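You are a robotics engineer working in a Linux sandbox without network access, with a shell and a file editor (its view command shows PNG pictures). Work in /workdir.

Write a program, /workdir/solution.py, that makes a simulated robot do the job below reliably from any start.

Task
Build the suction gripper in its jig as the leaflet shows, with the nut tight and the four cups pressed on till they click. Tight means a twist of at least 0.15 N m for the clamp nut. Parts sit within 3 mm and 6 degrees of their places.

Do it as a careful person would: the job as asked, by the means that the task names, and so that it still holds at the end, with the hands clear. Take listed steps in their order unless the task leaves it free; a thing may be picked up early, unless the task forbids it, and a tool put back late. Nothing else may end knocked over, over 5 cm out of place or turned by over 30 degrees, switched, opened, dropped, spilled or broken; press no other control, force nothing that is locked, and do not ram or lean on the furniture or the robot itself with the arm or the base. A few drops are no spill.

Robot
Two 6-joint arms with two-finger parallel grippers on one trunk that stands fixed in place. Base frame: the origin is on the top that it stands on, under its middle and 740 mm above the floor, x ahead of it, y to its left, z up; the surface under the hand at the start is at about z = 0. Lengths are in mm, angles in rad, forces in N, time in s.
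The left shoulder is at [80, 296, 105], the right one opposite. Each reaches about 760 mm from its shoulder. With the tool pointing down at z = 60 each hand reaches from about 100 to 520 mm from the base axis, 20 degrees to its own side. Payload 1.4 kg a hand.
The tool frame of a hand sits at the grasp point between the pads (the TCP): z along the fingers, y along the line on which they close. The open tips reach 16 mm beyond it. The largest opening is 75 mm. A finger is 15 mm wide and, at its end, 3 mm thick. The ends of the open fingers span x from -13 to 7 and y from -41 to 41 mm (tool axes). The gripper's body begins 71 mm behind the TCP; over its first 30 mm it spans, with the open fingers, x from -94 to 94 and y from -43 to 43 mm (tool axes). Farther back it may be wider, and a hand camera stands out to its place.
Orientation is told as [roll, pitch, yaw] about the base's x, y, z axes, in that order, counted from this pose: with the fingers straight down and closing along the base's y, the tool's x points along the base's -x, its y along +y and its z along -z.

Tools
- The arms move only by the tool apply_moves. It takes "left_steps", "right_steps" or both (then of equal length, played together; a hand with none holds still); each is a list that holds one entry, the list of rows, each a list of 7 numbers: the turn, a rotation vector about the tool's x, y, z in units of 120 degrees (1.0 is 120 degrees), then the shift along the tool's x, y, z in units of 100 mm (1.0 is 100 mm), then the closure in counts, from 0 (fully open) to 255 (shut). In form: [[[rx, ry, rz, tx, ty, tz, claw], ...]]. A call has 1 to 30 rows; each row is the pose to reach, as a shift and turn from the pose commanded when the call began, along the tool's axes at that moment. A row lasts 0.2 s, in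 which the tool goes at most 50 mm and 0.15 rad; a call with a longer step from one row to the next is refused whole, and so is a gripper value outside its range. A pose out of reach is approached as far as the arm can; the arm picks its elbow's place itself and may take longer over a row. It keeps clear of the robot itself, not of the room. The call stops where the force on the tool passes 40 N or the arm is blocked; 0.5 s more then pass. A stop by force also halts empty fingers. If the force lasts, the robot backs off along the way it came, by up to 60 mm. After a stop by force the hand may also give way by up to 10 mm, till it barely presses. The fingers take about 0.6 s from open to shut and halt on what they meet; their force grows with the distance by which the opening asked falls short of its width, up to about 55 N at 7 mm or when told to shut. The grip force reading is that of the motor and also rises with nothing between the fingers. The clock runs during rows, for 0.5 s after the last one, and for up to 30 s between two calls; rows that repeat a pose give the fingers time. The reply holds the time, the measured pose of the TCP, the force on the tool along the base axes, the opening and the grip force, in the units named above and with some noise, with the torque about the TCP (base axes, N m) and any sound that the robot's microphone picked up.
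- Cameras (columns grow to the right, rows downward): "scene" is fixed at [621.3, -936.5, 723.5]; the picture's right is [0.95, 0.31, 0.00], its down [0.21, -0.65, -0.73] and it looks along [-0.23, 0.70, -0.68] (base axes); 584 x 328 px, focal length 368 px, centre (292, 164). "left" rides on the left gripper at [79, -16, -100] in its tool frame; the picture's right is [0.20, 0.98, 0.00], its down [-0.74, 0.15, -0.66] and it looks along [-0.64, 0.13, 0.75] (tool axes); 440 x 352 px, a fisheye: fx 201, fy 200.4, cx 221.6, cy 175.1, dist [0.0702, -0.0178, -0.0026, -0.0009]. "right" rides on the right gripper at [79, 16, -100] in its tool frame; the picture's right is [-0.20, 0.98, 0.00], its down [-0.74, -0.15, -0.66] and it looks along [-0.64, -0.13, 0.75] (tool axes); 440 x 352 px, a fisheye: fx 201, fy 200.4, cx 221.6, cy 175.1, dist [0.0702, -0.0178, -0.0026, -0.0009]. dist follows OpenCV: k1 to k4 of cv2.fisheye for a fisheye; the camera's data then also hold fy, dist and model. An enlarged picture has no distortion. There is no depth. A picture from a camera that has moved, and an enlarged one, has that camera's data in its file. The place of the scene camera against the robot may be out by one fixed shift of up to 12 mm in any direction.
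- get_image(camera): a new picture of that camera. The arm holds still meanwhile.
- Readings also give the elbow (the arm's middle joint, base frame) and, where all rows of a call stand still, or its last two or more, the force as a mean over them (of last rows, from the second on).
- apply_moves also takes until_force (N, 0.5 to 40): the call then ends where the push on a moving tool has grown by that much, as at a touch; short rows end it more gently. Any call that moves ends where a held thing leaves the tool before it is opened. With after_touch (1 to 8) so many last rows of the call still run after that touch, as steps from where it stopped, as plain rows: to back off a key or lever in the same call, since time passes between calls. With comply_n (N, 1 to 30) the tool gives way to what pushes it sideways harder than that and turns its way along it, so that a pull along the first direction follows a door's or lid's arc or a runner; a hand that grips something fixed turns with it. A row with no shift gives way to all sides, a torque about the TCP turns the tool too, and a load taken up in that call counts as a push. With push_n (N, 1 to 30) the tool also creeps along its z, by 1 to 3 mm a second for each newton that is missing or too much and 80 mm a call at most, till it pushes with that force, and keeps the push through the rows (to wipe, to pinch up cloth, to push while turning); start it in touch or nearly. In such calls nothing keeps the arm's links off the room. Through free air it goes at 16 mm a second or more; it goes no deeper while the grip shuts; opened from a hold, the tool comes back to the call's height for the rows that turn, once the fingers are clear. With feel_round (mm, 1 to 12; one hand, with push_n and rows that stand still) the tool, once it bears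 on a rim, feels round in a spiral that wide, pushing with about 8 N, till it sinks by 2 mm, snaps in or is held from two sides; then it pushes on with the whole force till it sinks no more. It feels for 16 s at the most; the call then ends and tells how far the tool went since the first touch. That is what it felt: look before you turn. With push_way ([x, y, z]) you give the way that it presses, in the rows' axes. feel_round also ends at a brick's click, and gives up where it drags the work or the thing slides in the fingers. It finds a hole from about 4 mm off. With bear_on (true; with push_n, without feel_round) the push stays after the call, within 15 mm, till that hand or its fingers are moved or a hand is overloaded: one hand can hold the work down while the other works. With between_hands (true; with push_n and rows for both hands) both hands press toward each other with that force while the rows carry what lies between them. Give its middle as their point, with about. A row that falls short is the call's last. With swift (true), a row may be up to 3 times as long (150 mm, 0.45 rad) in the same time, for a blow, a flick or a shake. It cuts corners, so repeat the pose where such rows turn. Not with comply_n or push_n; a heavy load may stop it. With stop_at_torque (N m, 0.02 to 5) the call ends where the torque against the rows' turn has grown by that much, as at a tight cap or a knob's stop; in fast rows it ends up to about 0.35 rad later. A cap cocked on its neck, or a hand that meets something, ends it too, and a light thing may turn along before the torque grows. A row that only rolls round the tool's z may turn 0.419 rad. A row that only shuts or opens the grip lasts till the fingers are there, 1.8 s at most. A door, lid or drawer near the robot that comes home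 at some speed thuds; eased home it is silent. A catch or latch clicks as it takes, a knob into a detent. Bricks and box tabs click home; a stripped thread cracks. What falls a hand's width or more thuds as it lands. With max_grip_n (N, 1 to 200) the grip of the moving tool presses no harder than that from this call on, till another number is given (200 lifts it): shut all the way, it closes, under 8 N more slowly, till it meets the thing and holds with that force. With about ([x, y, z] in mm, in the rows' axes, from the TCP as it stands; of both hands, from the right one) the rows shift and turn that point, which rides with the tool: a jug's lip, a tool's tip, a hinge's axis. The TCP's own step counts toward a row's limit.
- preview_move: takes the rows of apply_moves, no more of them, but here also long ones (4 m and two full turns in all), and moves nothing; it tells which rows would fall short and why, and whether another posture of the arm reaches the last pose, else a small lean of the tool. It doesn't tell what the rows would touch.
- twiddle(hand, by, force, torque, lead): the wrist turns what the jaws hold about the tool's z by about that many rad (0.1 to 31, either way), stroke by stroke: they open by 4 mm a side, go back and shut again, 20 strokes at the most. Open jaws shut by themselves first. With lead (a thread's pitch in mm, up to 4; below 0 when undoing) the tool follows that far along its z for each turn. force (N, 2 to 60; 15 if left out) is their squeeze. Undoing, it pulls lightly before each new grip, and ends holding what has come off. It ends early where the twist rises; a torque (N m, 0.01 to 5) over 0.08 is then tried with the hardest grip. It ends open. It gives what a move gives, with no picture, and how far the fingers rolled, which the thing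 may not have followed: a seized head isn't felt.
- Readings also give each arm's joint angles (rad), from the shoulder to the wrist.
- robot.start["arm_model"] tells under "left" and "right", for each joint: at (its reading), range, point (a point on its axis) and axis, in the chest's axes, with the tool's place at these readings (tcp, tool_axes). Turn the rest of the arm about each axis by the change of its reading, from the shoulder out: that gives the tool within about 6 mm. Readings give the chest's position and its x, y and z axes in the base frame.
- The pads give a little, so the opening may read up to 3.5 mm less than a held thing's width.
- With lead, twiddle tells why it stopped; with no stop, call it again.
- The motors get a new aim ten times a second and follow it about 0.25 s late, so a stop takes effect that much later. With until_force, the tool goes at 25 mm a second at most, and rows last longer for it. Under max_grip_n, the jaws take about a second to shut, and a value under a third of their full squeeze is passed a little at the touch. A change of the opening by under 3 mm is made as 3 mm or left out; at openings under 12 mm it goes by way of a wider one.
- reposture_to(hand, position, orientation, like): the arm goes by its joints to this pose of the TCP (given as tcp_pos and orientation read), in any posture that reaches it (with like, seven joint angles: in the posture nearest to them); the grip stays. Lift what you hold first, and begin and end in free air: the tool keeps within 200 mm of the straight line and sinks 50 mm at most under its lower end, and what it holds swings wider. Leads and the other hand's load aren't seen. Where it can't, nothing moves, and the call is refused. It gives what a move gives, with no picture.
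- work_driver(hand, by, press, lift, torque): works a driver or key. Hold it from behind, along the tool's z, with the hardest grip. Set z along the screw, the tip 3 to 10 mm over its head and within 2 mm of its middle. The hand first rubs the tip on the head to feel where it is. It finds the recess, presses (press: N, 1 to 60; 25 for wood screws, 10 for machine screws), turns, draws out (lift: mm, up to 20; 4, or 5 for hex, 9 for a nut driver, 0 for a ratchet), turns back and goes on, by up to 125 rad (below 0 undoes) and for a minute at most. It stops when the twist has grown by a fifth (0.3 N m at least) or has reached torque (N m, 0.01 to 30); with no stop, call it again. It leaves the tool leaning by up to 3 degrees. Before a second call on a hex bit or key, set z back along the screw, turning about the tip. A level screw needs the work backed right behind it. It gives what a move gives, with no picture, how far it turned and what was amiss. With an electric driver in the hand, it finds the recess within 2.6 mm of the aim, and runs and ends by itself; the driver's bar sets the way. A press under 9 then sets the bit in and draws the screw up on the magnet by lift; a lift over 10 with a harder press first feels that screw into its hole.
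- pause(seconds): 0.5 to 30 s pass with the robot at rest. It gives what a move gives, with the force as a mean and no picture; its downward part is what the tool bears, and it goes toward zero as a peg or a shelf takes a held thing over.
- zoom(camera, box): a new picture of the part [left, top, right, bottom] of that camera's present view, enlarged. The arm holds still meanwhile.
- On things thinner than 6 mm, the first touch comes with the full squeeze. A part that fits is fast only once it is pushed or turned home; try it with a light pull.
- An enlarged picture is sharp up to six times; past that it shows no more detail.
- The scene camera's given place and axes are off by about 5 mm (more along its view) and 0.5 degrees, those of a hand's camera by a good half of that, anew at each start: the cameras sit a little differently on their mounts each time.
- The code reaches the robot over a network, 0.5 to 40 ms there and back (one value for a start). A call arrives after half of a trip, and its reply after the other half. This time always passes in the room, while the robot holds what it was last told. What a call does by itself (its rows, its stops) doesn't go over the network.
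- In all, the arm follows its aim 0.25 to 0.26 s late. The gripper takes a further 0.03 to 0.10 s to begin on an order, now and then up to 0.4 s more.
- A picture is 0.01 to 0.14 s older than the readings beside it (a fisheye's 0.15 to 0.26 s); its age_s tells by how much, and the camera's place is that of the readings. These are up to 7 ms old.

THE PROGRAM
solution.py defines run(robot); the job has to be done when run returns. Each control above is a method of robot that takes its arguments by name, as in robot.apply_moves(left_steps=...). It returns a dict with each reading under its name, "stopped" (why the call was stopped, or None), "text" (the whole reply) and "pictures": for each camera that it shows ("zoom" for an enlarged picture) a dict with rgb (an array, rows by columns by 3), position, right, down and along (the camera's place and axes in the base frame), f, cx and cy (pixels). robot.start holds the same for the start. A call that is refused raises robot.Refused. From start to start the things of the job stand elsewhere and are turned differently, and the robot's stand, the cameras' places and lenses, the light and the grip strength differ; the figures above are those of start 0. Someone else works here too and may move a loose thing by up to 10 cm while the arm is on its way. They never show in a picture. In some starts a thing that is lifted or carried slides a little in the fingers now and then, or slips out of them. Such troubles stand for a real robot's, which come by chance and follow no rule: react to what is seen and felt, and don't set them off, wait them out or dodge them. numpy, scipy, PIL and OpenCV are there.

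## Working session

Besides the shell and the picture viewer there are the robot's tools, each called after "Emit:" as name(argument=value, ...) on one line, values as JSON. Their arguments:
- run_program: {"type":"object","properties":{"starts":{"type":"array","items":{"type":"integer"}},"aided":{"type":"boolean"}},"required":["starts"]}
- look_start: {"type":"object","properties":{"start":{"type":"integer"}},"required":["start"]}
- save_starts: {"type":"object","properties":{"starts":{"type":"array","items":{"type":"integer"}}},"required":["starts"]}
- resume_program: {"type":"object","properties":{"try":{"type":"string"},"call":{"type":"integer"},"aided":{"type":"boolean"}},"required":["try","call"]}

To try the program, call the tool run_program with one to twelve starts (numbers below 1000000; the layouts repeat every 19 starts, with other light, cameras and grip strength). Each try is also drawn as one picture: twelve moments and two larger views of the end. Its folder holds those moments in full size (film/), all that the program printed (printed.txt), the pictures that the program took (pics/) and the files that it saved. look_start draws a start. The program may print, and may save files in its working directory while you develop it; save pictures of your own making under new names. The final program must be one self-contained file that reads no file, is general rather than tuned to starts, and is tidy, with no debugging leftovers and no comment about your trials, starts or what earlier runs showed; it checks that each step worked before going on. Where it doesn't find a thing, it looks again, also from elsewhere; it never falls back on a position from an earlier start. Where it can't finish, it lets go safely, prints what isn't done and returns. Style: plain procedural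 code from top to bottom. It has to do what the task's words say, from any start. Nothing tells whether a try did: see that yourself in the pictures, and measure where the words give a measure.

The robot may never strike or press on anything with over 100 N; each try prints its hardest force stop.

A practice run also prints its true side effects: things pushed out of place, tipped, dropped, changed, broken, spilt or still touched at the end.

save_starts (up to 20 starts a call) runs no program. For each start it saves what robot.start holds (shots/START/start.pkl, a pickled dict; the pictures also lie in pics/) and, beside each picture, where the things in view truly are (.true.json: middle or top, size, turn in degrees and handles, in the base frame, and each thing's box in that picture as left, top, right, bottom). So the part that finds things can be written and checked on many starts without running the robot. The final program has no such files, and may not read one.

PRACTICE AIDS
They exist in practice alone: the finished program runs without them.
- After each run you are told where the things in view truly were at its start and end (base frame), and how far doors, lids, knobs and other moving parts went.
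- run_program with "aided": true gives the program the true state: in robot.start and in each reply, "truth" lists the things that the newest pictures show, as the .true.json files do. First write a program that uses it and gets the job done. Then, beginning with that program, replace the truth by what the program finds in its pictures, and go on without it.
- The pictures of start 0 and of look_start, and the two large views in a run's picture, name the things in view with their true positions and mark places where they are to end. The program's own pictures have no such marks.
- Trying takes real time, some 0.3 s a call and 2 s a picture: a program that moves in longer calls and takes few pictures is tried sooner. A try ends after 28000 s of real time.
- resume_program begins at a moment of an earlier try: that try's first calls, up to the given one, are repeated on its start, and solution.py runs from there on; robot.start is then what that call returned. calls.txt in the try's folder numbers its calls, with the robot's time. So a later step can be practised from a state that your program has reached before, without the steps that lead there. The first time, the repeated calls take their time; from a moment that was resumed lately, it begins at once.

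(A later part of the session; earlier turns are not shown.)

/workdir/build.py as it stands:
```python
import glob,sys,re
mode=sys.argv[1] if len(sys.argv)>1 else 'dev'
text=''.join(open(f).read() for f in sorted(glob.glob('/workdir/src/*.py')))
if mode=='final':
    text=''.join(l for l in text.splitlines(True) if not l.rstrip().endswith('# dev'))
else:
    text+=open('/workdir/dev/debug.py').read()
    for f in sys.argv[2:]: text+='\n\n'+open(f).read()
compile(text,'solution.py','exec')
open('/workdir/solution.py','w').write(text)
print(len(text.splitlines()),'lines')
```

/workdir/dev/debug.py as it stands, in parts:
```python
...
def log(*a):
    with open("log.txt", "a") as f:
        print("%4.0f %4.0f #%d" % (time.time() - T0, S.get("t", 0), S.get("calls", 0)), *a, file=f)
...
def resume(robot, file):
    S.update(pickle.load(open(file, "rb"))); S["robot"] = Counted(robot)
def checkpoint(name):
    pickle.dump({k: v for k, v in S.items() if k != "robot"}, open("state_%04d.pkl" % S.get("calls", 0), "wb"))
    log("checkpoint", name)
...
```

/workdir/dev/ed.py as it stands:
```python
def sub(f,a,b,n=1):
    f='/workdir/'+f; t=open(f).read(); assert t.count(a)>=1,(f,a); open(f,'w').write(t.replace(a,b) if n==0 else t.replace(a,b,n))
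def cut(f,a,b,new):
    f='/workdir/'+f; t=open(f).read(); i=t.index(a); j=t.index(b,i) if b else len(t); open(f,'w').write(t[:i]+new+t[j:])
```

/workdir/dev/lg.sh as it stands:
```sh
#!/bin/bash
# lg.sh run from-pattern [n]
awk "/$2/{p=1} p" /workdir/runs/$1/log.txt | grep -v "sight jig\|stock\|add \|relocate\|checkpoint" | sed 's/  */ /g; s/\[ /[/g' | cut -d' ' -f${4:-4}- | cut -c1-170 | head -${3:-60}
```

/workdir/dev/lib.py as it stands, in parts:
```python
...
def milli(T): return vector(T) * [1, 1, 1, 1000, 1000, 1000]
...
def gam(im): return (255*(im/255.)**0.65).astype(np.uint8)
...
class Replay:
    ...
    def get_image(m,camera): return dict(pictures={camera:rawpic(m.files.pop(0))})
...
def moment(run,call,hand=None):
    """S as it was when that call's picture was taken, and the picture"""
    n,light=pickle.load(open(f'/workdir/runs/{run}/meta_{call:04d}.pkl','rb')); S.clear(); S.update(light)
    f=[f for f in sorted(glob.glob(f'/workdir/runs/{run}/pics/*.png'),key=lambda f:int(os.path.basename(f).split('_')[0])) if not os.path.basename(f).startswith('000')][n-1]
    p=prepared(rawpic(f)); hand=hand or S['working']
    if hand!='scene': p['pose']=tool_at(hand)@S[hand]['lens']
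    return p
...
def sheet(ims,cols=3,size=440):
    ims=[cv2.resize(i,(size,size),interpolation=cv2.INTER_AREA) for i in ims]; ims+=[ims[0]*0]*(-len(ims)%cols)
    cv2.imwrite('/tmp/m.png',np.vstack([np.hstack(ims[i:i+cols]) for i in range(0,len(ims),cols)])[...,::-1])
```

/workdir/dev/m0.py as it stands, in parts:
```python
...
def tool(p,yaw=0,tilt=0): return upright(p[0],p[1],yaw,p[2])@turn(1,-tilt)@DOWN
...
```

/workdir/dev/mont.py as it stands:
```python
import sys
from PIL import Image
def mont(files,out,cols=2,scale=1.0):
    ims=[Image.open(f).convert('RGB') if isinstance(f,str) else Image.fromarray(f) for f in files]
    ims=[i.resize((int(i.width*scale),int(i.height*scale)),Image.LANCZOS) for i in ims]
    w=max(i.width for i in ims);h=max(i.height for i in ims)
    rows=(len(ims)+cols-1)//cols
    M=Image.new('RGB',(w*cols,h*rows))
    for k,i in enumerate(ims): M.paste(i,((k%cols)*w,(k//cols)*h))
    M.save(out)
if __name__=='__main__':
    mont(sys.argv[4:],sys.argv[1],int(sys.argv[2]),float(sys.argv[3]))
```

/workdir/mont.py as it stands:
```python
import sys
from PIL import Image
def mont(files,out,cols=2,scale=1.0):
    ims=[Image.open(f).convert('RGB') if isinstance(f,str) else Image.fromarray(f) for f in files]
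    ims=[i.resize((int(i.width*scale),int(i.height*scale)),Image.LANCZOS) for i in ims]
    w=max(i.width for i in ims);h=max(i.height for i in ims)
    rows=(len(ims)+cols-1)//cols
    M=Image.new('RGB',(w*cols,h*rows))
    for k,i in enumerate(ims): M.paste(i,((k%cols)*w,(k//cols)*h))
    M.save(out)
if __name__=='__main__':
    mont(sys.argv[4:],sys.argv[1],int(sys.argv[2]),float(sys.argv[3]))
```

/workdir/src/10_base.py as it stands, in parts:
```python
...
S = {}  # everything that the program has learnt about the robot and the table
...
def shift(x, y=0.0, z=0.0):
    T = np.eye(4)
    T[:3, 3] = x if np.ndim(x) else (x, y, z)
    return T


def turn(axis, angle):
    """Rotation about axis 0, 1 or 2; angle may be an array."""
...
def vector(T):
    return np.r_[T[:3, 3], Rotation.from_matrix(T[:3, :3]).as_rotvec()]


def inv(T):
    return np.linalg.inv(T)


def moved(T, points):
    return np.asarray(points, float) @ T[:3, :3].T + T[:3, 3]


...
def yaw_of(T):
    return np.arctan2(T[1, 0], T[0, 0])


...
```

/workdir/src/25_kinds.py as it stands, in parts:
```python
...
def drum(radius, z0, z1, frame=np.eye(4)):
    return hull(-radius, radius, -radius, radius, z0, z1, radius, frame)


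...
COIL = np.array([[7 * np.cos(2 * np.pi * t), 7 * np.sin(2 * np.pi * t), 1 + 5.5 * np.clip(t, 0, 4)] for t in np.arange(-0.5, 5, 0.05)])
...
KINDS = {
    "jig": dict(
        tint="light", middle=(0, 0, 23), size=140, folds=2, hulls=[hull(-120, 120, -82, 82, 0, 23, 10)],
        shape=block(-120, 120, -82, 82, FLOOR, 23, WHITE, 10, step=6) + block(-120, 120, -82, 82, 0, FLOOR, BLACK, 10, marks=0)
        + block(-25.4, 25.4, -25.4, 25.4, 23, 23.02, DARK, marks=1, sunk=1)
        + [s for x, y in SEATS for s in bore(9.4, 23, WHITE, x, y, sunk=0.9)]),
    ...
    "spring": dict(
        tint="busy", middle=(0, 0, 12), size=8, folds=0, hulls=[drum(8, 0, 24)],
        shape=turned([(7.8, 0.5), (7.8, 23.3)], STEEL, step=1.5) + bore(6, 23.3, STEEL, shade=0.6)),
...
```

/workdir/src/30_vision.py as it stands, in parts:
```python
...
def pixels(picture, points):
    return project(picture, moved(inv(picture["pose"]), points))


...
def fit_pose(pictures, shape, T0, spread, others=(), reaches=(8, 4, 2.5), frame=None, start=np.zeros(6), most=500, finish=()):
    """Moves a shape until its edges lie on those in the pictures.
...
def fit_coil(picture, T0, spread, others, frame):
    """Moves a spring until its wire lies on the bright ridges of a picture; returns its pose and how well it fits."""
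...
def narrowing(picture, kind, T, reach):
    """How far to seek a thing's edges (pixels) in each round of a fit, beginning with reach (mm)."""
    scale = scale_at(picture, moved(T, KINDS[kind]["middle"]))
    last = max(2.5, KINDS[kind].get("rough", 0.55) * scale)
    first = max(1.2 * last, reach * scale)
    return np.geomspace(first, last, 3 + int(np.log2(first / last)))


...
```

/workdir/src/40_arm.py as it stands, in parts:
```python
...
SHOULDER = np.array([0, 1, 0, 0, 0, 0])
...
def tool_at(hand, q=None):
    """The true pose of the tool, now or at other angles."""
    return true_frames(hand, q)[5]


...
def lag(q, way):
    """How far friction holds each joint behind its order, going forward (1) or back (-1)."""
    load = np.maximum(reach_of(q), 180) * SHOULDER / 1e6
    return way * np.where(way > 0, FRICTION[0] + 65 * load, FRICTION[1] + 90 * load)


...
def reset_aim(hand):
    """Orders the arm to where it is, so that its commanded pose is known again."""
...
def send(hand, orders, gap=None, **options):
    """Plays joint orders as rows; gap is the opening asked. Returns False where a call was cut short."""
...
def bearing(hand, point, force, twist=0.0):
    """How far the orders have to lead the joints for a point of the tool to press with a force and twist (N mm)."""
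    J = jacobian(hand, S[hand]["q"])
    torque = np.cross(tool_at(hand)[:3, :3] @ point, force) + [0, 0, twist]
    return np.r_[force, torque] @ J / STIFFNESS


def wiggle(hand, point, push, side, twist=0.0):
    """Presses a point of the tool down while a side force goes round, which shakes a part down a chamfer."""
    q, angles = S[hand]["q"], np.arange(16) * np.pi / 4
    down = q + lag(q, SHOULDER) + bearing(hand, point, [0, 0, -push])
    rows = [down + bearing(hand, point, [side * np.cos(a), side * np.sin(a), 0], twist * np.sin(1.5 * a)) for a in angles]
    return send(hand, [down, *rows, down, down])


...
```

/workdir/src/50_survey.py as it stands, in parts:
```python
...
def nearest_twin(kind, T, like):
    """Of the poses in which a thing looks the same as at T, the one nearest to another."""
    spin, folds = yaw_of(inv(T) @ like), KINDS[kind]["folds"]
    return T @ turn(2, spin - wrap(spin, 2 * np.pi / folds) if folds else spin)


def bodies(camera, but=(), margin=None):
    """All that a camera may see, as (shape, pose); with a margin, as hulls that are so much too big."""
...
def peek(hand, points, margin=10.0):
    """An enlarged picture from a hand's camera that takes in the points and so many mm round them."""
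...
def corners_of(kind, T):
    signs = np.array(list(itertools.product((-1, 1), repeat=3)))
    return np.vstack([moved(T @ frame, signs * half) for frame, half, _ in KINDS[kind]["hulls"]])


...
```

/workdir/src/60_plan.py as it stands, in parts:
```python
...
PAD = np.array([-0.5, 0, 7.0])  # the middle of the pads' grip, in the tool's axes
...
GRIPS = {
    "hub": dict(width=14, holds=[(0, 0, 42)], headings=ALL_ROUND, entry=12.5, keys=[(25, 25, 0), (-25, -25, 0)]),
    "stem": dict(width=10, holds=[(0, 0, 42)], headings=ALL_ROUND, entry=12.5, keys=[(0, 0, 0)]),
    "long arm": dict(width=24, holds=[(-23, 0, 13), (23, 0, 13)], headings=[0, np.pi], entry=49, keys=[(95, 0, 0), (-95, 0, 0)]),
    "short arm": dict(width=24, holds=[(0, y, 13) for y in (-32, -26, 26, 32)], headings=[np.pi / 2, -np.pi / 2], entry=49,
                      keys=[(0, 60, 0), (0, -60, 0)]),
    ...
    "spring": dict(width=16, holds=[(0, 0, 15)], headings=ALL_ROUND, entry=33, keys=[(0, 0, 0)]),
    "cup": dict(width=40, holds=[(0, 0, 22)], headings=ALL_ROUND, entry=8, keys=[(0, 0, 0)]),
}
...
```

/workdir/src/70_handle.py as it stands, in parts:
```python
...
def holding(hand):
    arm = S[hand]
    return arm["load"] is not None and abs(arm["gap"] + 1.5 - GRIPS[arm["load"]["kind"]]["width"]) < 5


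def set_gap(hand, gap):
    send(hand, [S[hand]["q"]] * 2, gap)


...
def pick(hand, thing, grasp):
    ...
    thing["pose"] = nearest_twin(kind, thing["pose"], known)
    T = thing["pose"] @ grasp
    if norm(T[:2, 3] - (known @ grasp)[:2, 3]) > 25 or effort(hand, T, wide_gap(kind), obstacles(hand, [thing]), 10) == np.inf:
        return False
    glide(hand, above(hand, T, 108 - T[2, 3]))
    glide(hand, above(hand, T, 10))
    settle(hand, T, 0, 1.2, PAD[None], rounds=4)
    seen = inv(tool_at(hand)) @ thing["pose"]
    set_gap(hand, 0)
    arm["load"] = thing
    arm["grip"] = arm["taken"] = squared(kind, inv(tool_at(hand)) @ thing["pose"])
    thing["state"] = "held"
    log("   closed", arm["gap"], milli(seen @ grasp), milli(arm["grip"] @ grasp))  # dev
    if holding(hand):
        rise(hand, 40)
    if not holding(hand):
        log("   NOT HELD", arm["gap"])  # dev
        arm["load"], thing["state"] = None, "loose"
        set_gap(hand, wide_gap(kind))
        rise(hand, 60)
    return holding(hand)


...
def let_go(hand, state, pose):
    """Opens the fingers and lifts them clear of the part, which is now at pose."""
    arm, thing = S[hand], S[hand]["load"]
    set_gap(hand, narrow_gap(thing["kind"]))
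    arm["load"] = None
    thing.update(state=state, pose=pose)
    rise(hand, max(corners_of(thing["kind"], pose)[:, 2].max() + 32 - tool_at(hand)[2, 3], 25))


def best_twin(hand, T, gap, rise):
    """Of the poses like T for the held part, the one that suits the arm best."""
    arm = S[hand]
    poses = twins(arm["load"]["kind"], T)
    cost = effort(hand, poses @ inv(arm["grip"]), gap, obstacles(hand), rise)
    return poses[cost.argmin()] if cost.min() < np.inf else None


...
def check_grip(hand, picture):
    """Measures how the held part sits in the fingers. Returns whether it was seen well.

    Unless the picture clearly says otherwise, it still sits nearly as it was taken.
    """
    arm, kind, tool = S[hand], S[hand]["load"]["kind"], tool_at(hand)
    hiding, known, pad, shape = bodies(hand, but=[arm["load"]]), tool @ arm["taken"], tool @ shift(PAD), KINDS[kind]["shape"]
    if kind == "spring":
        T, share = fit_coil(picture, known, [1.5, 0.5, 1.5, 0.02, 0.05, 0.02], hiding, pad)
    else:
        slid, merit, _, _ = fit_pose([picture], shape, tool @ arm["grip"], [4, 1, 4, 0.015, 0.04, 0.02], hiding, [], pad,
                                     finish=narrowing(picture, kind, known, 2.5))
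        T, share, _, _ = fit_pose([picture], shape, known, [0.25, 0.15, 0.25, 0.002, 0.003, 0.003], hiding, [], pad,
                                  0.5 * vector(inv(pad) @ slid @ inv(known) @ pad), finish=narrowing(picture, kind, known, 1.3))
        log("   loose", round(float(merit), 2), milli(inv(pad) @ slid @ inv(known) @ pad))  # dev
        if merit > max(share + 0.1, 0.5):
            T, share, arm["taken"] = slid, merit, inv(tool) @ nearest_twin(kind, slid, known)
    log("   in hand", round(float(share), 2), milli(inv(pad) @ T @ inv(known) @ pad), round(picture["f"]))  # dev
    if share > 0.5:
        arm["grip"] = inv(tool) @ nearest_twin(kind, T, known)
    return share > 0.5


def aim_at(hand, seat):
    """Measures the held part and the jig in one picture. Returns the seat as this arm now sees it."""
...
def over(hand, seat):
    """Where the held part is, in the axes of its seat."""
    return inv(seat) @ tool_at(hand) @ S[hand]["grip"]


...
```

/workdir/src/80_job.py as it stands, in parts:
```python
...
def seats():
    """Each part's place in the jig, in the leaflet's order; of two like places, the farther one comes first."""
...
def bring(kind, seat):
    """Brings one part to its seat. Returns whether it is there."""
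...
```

View /tmp/m.png

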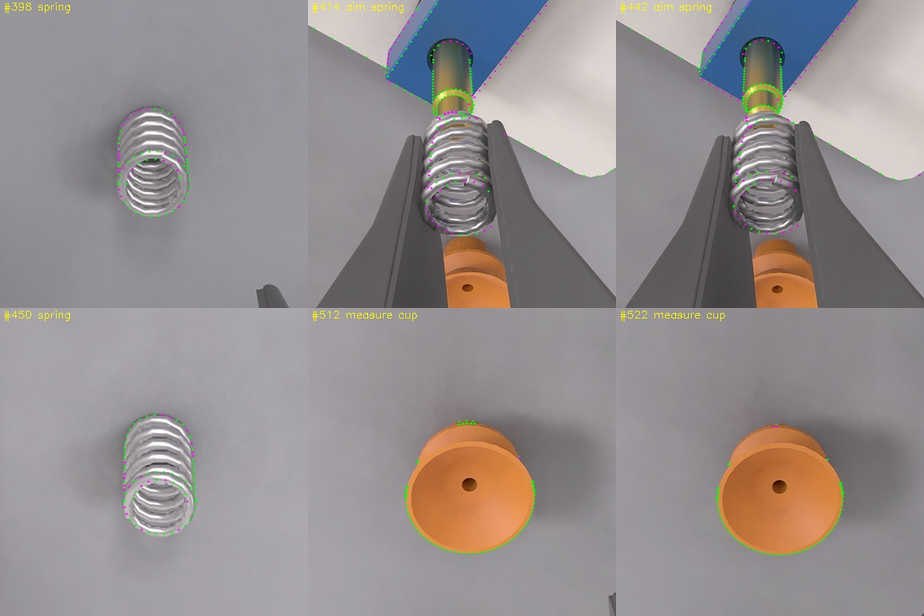

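View /workdir/runs/031_start7/film.png

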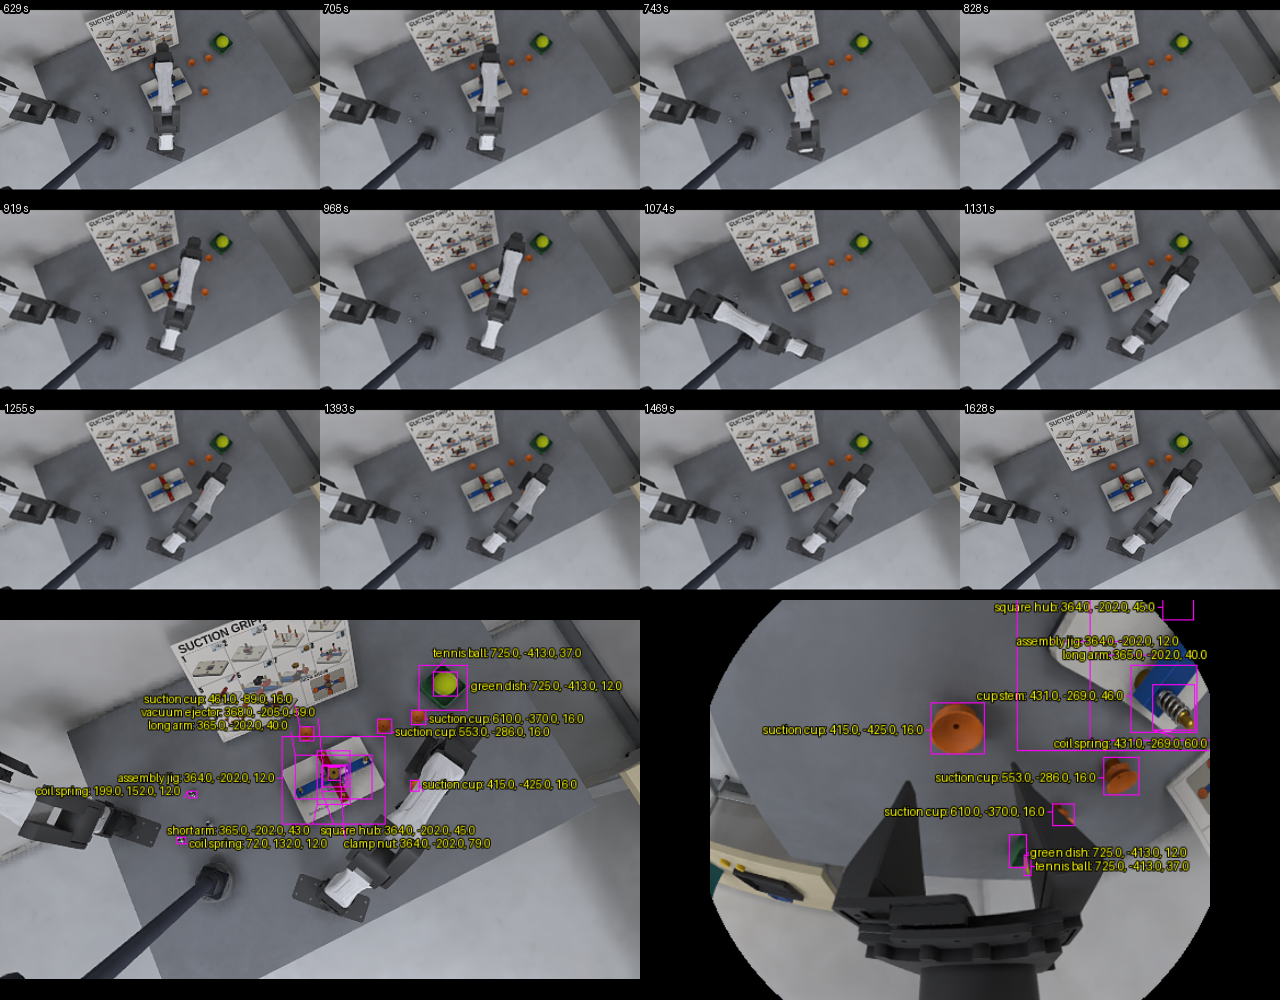

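```bash
cd /workdir && cat > /tmp/a.py <<'E'
exec(open('/workdir/dev/lib.py').read())
ims=[]
for c in (408,414,417,423,431,433,437,442):
    p=moment('031_start7',c); hand='right'; arm=S[hand]; tool=tool_at(hand); hiding=bodies(hand,but=[arm['load']]); known=tool@arm['taken']; pad=tool@shift(PAD)
    out=[]
    for sp in ([1.5,.2,1.5,.004,.01,.004],):
        T,sh=fit_coil(p,known,sp,hiding,pad); out.append((round(float(sh),2),milli(inv(pad)@nearest_twin('spring',T,known)@inv(known)@pad)[[0,1,2,4]].round(1).tolist()))
    T2,sh,_,_=fit_pose([p],KINDS['spring']['shape'],known,[2,.2,2,.004,.01,.004],hiding,[],pad,finish=[14,10,7,5]); out.append((round(float(sh),2),milli(inv(pad)@T2@inv(known)@pad)[[0,1,2,4]].round(1).tolist()))
    print(c,out)
    if c in (408,414,442):
        im=gam(p['rgb']).copy()
        for X,col in ((T,(0,255,0)),(known@turn(2,yaw_of(inv(known)@T)),(255,0,0))):
            uv=pixels(p,moved(X,COIL)); cv2.polylines(im,[(uv*16).astype(np.int32)],False,col,1,cv2.LINE_AA,4)
        m=pixels(p,moved(T,[0,0,12])).astype(int); ims.append(im[max(m[1]-110,0):m[1]+110,max(m[0]-110,0):m[0]+110])
sheet(ims,3,440)
E
python3 /tmp/a.py
```

```text
408 [(1.0, [-0.8, -0.1, -0.7, -7.6]), (0.72, [-0.7, 0.0, -0.2, 0.3])]
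414 [(0.99, [-0.1, -0.0, -1.8, -19.7]), (0.66, [-0.7, -0.0, 0.0, -1.5])]
417 [(0.97, [-1.1, -0.2, -0.3, 8.3]), (0.61, [0.1, -0.0, -0.5, -1.0])]
423 [(0.99, [0.3, 0.1, -2.3, -5.0]), (0.66, [-0.5, -0.0, -0.2, -3.2])]
431 [(1.28, [0.5, -0.1, -2.8, -33.0]), (0.56, [-0.6, -0.0, -0.3, -0.4])]
433 [(0.87, [-1.1, -0.1, 0.2, 31.9]), (0.72, [-0.6, 0.0, 0.2, -2.2])]
437 [(1.06, [-1.1, -0.0, -0.3, -16.7]), (0.74, [-0.4, 0.0, -0.2, -3.1])]
442 [(1.12, [-0.3, -0.1, -1.5, -1.0]), (0.67, [-0.3, -0.0, -0.2, -0.1])]
```

View /tmp/m.png

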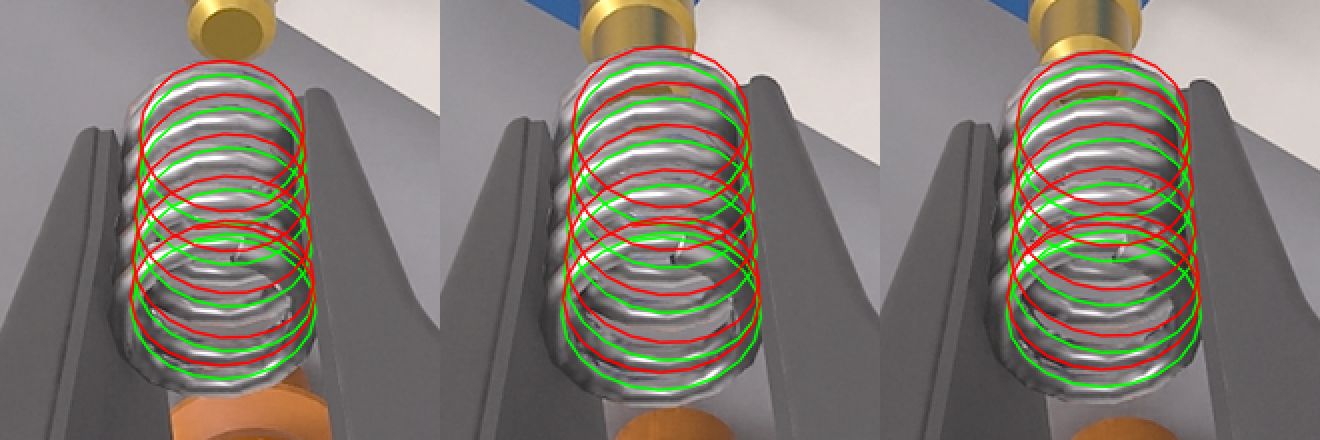

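```bash
cd /workdir && cat > /tmp/e.py <<'E'
exec(open('/workdir/dev/ed.py').read())
sub('src/25_kinds.py','size=8, folds=0, hulls=[drum(8, 0, 24)]','size=8, folds=0, rough=1.0, hulls=[drum(8, 0, 24)]')
cut('src/70_handle.py','    if kind == "spring":\n        T, share = fit_coil','    log("   in hand"','''    slid, merit, _, _ = fit_pose([picture], shape, tool @ arm["grip"], [4, 1, 4, 0.015, 0.04, 0.02], hiding, [], pad,
                                 finish=narrowing(picture, kind, known, 2.5))
    T, share, _, _ = fit_pose([picture], shape, known, [0.25, 0.15, 0.25, 0.002, 0.003, 0.003], hiding, [], pad,
                              0.5 * vector(inv(pad) @ slid @ inv(known) @ pad), finish=narrowing(picture, kind, known, 1.3))
    log("   loose", round(float(merit), 2), milli(inv(pad) @ slid @ inv(known) @ pad))  # dev
    if merit > max(share + 0.1, 0.5):
        T, share, arm["taken"] = slid, merit, inv(tool) @ nearest_twin(kind, slid, known)
''')
sub('src/70_handle.py','''def set_gap(hand, gap):
    send(hand, [S[hand]["q"]] * 2, gap)
''','''def set_gap(hand, gap, squeeze=200):
    send(hand, [S[hand]["q"]] * 2, gap, max_grip_n=squeeze)
''')
sub('src/70_handle.py','''    set_gap(hand, 0)
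    arm["load"] = thing''','''    set_gap(hand, 0, GRIPS[kind].get("squeeze", 200))
    arm["load"] = thing''')
sub('src/70_handle.py','''    return arm["load"] is not None and abs(arm["gap"] + 1.5 - GRIPS[arm["load"]["kind"]]["width"]) < 5''','''    about = arm["load"] and GRIPS[arm["load"]["kind"]]
    return bool(about) and -5 - about.get("give", 0) < arm["gap"] + 1.5 - about["width"] < 5''')
sub('src/60_plan.py','"cup": dict(width=40, ','"cup": dict(width=40, squeeze=18, give=10, ')
E
cat dev/ed.py; python3 /tmp/e.py && sed -n '/^def check_grip/,/^def aim_at/p' src/70_handle.py | head -30
cat > dev/t_b.py <<'E'
def run(robot):
    resume(robot, "/workdir/runs/031_start7/state_0447.pkl")
    hand = "right"; arm = S[hand]; seat = seats()[13][1]
    try: log(bring("cup", seat))
    except Stop: pass
    if not arm["load"]: return
    seen = seat
    seat = best_twin(hand, seat, 49, 20)
    seen = aim_at(hand, seat)
    log("over", milli(over(hand, seen)), arm["gap"])
    for k in range(2):
        wiggle(hand, arm["grip"][:3, 3], 2.5, 1.5, 150)
        log("   wiggled", milli(over(hand, seen)), arm["force"], arm["gap"])
    checkpoint("wiggled")
    aim_at(hand, seat)
    for push in (5, 8, 11, 14, 18, 22, 26, 30):
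        q = arm["q"]
        down = q + lag(q, SHOULDER) + bearing(hand, arm["grip"][:3, 3], [0, 0, -push])
        send(hand, [down] * 4)
        log("push", push, milli(over(hand, seen)), arm["force"], arm["gap"])
    aim_at(hand, seat)
    let_go(hand, "built", seat)
    peek(hand, corners_of("cup", seat), 20)
    S["robot"].get_image(camera="scene")
E
python3 build.py dev dev/t_b.py
```

```text
def sub(f,a,b,n=1):
    f='/workdir/'+f; t=open(f).read(); assert t.count(a)>=1,(f,a); open(f,'w').write(t.replace(a,b) if n==0 else t.replace(a,b,n))
def cut(f,a,b,new):
    f='/workdir/'+f; t=open(f).read(); i=t.index(a); j=t.index(b,i) if b else len(t); open(f,'w').write(t[:i]+new+t[j:])
def check_grip(hand, picture):
    """Measures how the held part sits in the fingers. Returns whether it was seen well.

    Unless the picture clearly says otherwise, it still sits nearly as it was taken.
    """
    arm, kind, tool = S[hand], S[hand]["load"]["kind"], tool_at(hand)
    hiding, known, pad, shape = bodies(hand, but=[arm["load"]]), tool @ arm["taken"], tool @ shift(PAD), KINDS[kind]["shape"]
    slid, merit, _, _ = fit_pose([picture], shape, tool @ arm["grip"], [4, 1, 4, 0.015, 0.04, 0.02], hiding, [], pad,
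                                 finish=narrowing(picture, kind, known, 2.5))
    T, share, _, _ = fit_pose([picture], shape, known, [0.25, 0.15, 0.25, 0.002, 0.003, 0.003], hiding, [], pad,
                              0.5 * vector(inv(pad) @ slid @ inv(known) @ pad), finish=narrowing(picture, kind, known, 1.3))
    log("   loose", round(float(merit), 2), milli(inv(pad) @ slid @ inv(known) @ pad))  # dev
    if merit > max(share + 0.1, 0.5):
        T, share, arm["taken"] = slid, merit, inv(tool) @ nearest_twin(kind, slid, known)
    log("   in hand", round(float(share), 2), milli(inv(pad) @ T @ inv(known) @ pad), round(picture["f"]))  # dev
    if share > 0.5:
        arm["grip"] = inv(tool) @ nearest_twin(kind, T, known)
    return share > 0.5


def aim_at(hand, seat):
1820 lines
```

Emit:
resume_program(try="031_start7", call=447)

```text
start 7: the program ran to its end; ended at 1106 s after 92 calls; force stops 0; side effects: none; picture: runs/032_start7/film.png
truly, at the start (base frame, mm): square hub middle [265.0, 3.0, 35.0], turned -138.0 degrees; long arm middle [347.0, 30.0, 8.0], turned -44.0 degrees; short arm middle [583.0, -200.0, 11.0], turned -114.0 degrees; vacuum ejector middle [470.0, -363.0, 11.0], turned -35.0 degrees; cup stem middle [183.0, -180.0, 36.0], turned -143.0 degrees; coil spring middle [199.0, 152.0, 12.0], turned -23.0 degrees; cup stem middle [351.0, 83.0, 36.0], turned -66.0 degrees; cup stem middle [213.0, 73.0, 36.0], turned 90.0 degrees; coil spring middle [72.0, 132.0, 12.0], turned 66.0 degrees; cup stem middle [83.0, 20.0, 36.0], turned 157.0 degrees; clamp nut middle [501.0, -444.0, 9.0], turned 53.0 degrees; suction cup middle [415.0, -405.0, 16.0], turned 143.0 degrees; suction cup middle [610.0, -370.0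, 16.0], turned 116.0 degrees; suction cup middle [461.0, -89.0, 16.0], turned -165.0 degrees; suction cup middle [553.0, -286.0, 16.0], turned -46.0 degrees; assembly jig middle [364.0, -202.0, 12.0], turned -45.0 degrees
truly, at the end (base frame, mm): square hub middle [364.0, -202.0, 45.0], turned -136.0 degrees; long arm middle [365.0, -202.0, 40.0], turned 135.0 degrees; short arm middle [365.0, -202.0, 43.0], turned -45.0 degrees; vacuum ejector middle [368.0, -205.0, 59.0], turned -45.0 degrees; cup stem middle [431.0, -269.0, 46.0], turned -158.0 degrees; coil spring middle [199.0, 152.0, 12.0], turned -23.0 degrees; coil spring middle [72.0, 132.0, 12.0], turned 66.0 degrees; coil spring middle [431.0, -269.0, 60.0], turned 155.0 degrees; clamp nut middle [364.0, -202.0, 79.0], turned -168.0 degrees; suction cup middle [415.0, -405.0, 16.0], turned 143.0 degrees; suction cup middle [610.0, -370.0, 16.0], turned 116.0 degrees; suction cup middle [461.0, -89.0, 16.0], turned -165.0 degrees; suction cup middle [553.0, -286.0, 16.0], turned -46.0 degrees; assembly jig middle [364.0, -202.0, 12.0], turned -45.0 degrees; tennis ball middle [725.0, -413.0, 37.0], turned 153.0 degrees; green dish middle [725.0, -413.0, 12.0], turned -27.0 degrees
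```

```bash
cd /workdir && dev/lg.sh 032_start7 "." 70 3
```

```text
980 #447 plan cup [413.73 -414.64] right cost 0.2 tilt 12 to None
982 #450 measure cup 0.95 [-0. 0. 0.01] z 1.3
992 #454 settle [1.4, 1.1] [-4.27 -10.65 20. -7.21 3.63 17.83]
993 #455 closed 52.6 [0.78 -0.98 0.62 3.35 -1.13 3.2 ] [1.15 0.01 0.72 1.09 -0.99 5.15]
993 #455 NOT HELD 52.6
996 #457 plan cup [414.67 -415.08] right cost 0.2 tilt 12 to None
997 #460 measure cup 1.0 [-0.06 0.03 0.09] z 1.61
1004 #463 settle [0.5] [-3.66 -12.72 20. -8.73 3.1 18.04]
1005 #464 closed 50.4 [0.3 0.41 -0.2 -0.76 -1.39 -0.49] [1.52 0. 0.35 0.3 1.64 1.39]
1005 #464 NOT HELD 50.4
1008 #466 plan cup [414.05 -416.09] right cost 0.2 tilt 12 to None
1009 #469 measure cup 0.97 [-0.06 0.02 0.09] z 1.53
1016 #472 settle [0.7] [-2.34 -12.4 20. -11.07 4.86 18.89]
1017 #473 closed 51.8 [1.12 0.32 1.14 1.79 2.49 -0.55] [1.34 0. 1.01 0.38 2.26 1.79]
1017 #473 NOT HELD 51.8
1020 #475 plan cup [414.2 -415.85] right cost 0.2 tilt 12 to None
1021 #478 measure cup 0.97 [0. -0.02 -0. ] z 0.76
1028 #481 settle [1.0] [-3.35 -12.08 20. -11.46 3.82 18.13]
1029 #482 closed 51.8 [1.39 -0.24 0.86 -1.18 3.88 0.29] [1.56 0.01 0.83 1. 3.88 4.67]
1029 #482 NOT HELD 51.8
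1032 #484 plan cup [414.34 -415.7 ] right cost 0.2 tilt 12 to None
1033 #487 measure cup 1.0 [-0.05 0.02 0.08] z 1.28
1040 #490 settle [0.9] [-3.51 -7.67 17.59 -6.01 4.95 18.87]
1041 #491 closed 51.8 [1.33 -0.22 0.95 1.13 9.4 1.17] [2.29 0.01 1.15 1.26 12.2 5.75]
1041 #491 NOT HELD 51.8
1044 #493 plan cup [414.14 -416.8 ] right cost 0.2 tilt 12 to None
1045 #496 measure cup 0.97 [-0.04 0.02 0.07] z 0.99
1052 #499 settle [0.9] [-1.41 -12.35 20. -9.57 5.53 19.04]
1053 #500 closed 52.2 [-0.76 0.83 -1.14 0.45 -7.15 -2.39] [-0.7 0. -1.25 0.3 -7.08 1.43]
1053 #500 NOT HELD 52.2
1056 #502 plan cup [414.18 -415.51] right cost 0.2 tilt 12 to None
1057 #505 measure cup 1.0 [0.08 -0.03 -0.1 ] z 0.6
1064 #508 settle [1.0] [-3.88 -8.93 17.68 -6.57 3.97 16.1 ]
1065 #509 closed 52.2 [0.48 -0.95 0.71 -1.48 5.1 -0.64] [0.63 0.01 0.68 0.67 5.22 3.12]
1065 #509 NOT HELD 52.2
1067 #511 plan cup [414.66 -415.43] right cost 0.2 tilt 12 to None
1069 #514 measure cup 1.0 [0.03 -0.02 -0.04] z 0.28
1076 #517 settle [0.6] [-3.07 -8.2 18.78 -7.1 3.9 19.43]
1077 #518 closed 52.2 [0.45 0.58 0.57 -0.35 1.63 3.18] [1.56 0.01 1.04 0.96 3.55 4.46]
1077 #518 NOT HELD 52.2
1080 #520 plan cup [413.91 -416.42] right cost 0.2 tilt 12 to None
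1081 #523 measure cup 0.99 [-0.05 0.02 0.07] z 0.52
1088 #526 settle [0.7] [-1.12 -7.86 20. -9.66 5.33 19.2 ]
1089 #527 closed 52.4 [0.99 0.61 1.12 1.25 2.03 -2.67] [1.16 0. 1.18 0.39 1.22 1.83]
1089 #527 NOT HELD 52.4
1092 #529 plan cup [414.35 -415.59] right cost 0.2 tilt 12 to None
1093 #532 measure cup 1.0 [0.01 -0. 0. ] z 0.68
1102 #536 settle [1.7, 0.9] [-1.01 -10.62 20. -9.07 4.49 20. ]
1103 #537 closed 52.4 [0.39 0.86 0.32 0.84 0.31 -0.59] [0.39 0.01 0.33 0.6 0.22 2.81]
1103 #537 NOT HELD 52.4
1106 #539 False
```

```bash
cd /workdir && cat > /tmp/e.py <<'E'
exec(open('/workdir/dev/ed.py').read())
sub('src/70_handle.py','''    send(hand, [S[hand]["q"]] * 2, gap, max_grip_n=squeeze)
''','''    """Opens or shuts the fingers; a soft squeeze takes its time."""
    for _ in range(6):
        before = S[hand]["gap"]
        send(hand, [S[hand]["q"]] * (2 if squeeze == 200 else 5), gap, max_grip_n=squeeze)
        if squeeze == 200 or abs(S[hand]["gap"] - before) < 0.5:
            break
''')
sub('src/70_handle.py','''+ 32 - tool_at(hand)[2, 3], 25))
''','''+ 32 - tool_at(hand)[2, 3], 25))
    reset_aim(hand)
''')
sub('dev/t_b.py','    try: log(bring','    reset_aim(hand); arm["bias"] *= 0\n    try: log(bring')
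sub('src/70_handle.py','''        log("   NOT HELD", arm["gap"])  # dev
''','''        log("   NOT HELD", arm["gap"])  # dev
        if S.get("strict"): raise Stop  # dev
''')
sub('dev/t_b.py','    reset_aim(hand); ','    S["strict"] = 1; reset_aim(hand); ')
E
python3 /tmp/e.py; python3 build.py dev dev/t_b.py
```

```text
1828 lines
```

Emit:
resume_program(try="031_start7", call=447)

```text
start 7: the program ran to its end; ended at 1039 s after 43 calls; force stops 0; side effects: none; picture: runs/033_start7/film.png
truly, at the start (base frame, mm): square hub middle [265.0, 3.0, 35.0], turned -138.0 degrees; long arm middle [347.0, 30.0, 8.0], turned -44.0 degrees; short arm middle [583.0, -200.0, 11.0], turned -114.0 degrees; vacuum ejector middle [470.0, -363.0, 11.0], turned -35.0 degrees; cup stem middle [183.0, -180.0, 36.0], turned -143.0 degrees; coil spring middle [199.0, 152.0, 12.0], turned -23.0 degrees; cup stem middle [351.0, 83.0, 36.0], turned -66.0 degrees; cup stem middle [213.0, 73.0, 36.0], turned 90.0 degrees; coil spring middle [72.0, 132.0, 12.0], turned 66.0 degrees; cup stem middle [83.0, 20.0, 36.0], turned 157.0 degrees; clamp nut middle [501.0, -444.0, 9.0], turned 53.0 degrees; suction cup middle [415.0, -405.0, 16.0], turned 143.0 degrees; suction cup middle [610.0, -370.0, 16.0], turned 116.0 degrees; suction cup middle [461.0, -89.0, 16.0], turned -165.0 degrees; suction cup middle [553.0, -286.0, 16.0], turned -46.0 degrees; assembly jig middle [364.0, -202.0, 12.0], turned -45.0 degrees
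truly, at the end (base frame, mm): square hub middle [364.0, -202.0, 45.0], turned -136.0 degrees; long arm middle [364.0, -202.0, 40.0], turned 135.0 degrees; short arm middle [365.0, -202.0, 43.0], turned -45.0 degrees; vacuum ejector middle [368.0, -205.0, 59.0], turned -45.0 degrees; cup stem middle [432.0, -269.0, 46.0], turned -158.0 degrees; coil spring middle [199.0, 152.0, 12.0], turned -23.0 degrees; cup stem middle [322.0, -244.0, 46.0], turned -101.0 degrees; coil spring middle [72.0, 132.0, 12.0], turned 66.0 degrees; cup stem middle [407.0, -159.0, 46.0], turned -173.0 degrees; coil spring middle [431.0, -269.0, 60.0], turned 155.0 degrees; clamp nut middle [364.0, -202.0, 79.0], turned -168.0 degrees; suction cup middle [432.0, -269.0, 88.0], turned 157.0 degrees; suction cup middle [610.0, -370.0, 16.0], turned 116.0 degrees; suction cup middle [461.0, -89.0, 16.0], turned -165.0 degrees; suction cup middle [553.0, -286.0, 16.0], turned -46.0 degrees; assembly jig middle [364.0, -202.0, 12.0], turned -45.0 degrees
```

```bash
cd /workdir && dev/lg.sh 033_start7 "." 70 3
```

```text
981 #448 plan cup [413.73 -414.64] right cost 0.2 tilt 12 to None
983 #451 measure cup 0.95 [-0.19 0.09 0.26] z 1.81
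990 #454 settle [0.6] [2.34 3.61 -0.45 1.2 2.98 1.74]
996 #458 closed 28.4 [0.77 0.57 1.3 2.96 5.6 -0.66] [0.98 -0. 1.57 -0.03 7.28 -0.15]
1001 #462 loose 0.75 [-0.48 -0.22 0.67 3.97 -3.47 -2.24]
1001 #462 in hand 0.68 [0.04 0. 0.03 -0.09 0.16 0.09] 668
1001 #462 jig 0.83 129 [0.92 -0.53 -0.25 0.72 0.94 -0.92] [0.3 0.08 0.4 ]
1001 #462 miss 3.66
1007 #464 settle [0.9, 0.5] [-0.15 1.05 3.11 0.02 1.46 -0.58]
1007 #465 loose 0.82 [-0.19 -0.22 0.21 7.9 -8.76 -1.85]
1007 #465 in hand 0.73 [0.09 -0.05 -0.03 0.36 -0.6 -0.2 ] 668
1007 #465 jig 0.83 117 [0.92 0.49 -0.37 0.84 1.4 2.48] [0.3 0.07 0.38]
1007 #465 miss 0.6
1007 #465 hover [0.11 -0.61 12.82 -2.73 -14.14 -0.96] [0.3 0.4 0.4]
1009 #466 sunk [-0.36 -0.85 7.23 -0.3 1.63 -2.17] [-3. 0.2 0.3]
1009 #467 loose 0.83 [-0.28 -0.19 0.3 10.81 -9.37 -2.1 ]
1009 #467 in hand 0.83 [-0.28 -0.19 0.3 10.81 -9.37 -2.1 ] 668
1009 #467 jig 0.82 108 [0.89 0.02 -0.27 1.64 3.25 2.8 ] [0.32 0.1 0.41]
1009 #467 over [0.3 -0.94 6.89 -14.07 -5.67 -2.45] 38.5
1014 #468 wiggled [-1.38 -0.6 3. -9.93 9.65 -3.18] [-3.2 -0.3 1.5] 38.5
1019 #469 wiggled [-1. -0.02 0.33 -5.83 14.25 -4.58] [-2.2 -0.5 3.5] 38.6
1019 #470 loose 0.84 [-0.06 0.01 0.12 5.59 -7.28 3.57]
1019 #470 in hand 0.83 [0.04 0.01 -0.01 0.26 -1.91 -0.08] 675
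1019 #470 jig 0.78 78 [0.23 -0.2 -0.47 -0.75 0.48 1.59] [0.34 0.15 0.42]
1020 #471 push 5 [-1.09 0.22 -0.48 -6.05 14.19 -4.47] [-5.3 -0.2 5.1] 38.6
1022 #472 push 8 [-0.9 0.67 -0.88 -6.12 15.06 -3.47] [-5.4 -0.3 7.5] 38.6
1023 #473 RESYNC None [-0.16 -70.01 -34.73 -7.4 -0.19 -0.21]
1024 #474 push 11 [-0.32 0.42 0.73 -7. 10.47 -4.42] [0.2 -0.6 2.6] 38.6
1025 #475 RESYNC None [-1.98 -79.87 -41.86 -10.7 -2.23 -1.87]
1026 #476 push 14 [-0.26 -0.11 0.72 -7. 10.46 -4.55] [1.2 0.9 5.2] 38.6
1028 #477 HEARD heard: snap
1028 #477 RESYNC None [1.01 -92.3 -56.68 -12.85 0.09 0.8 ]
1028 #478 push 18 [-0.32 -0.04 -0.68 -3.96 15.54 -4.24] [1. 0.6 4. ] 38.6
1030 #479 RESYNC None [1.35 -113.69 -66.17 -14.45 -0.61 1.27]
1031 #480 push 22 [-0.13 0.43 -0.56 -4.08 15.07 -4.11] [-2.4 0.3 2.7] 38.5
1032 #481 RESYNC None [0.42 -122.12 -72.86 -16.32 0.35 0.56]
1033 #482 push 26 [-0.31 0.4 -0.97 -5.62 17.16 -3.52] [1. -0.4 6.3] 38.5
1035 #483 RESYNC None [-0.43 -138.46 -84.63 -18.08 -2.42 0.41]
1036 #484 push 30 [-0.41 -0.02 -1.14 -3.62 17.26 -4.24] [-1.4 -0.1 4.5] 38.5
1036 #485 loose 0.85 [-0.07 0.02 -0.11 1.65 -14.64 3.18]
1036 #485 in hand 0.79 [0.03 -0.01 -0.06 0. -1.01 0.11] 672
1036 #485 jig 0.8 74 [0.52 -0.13 -0.5 -0.97 0.23 1.02] [0.33 0.15 0.41]
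```

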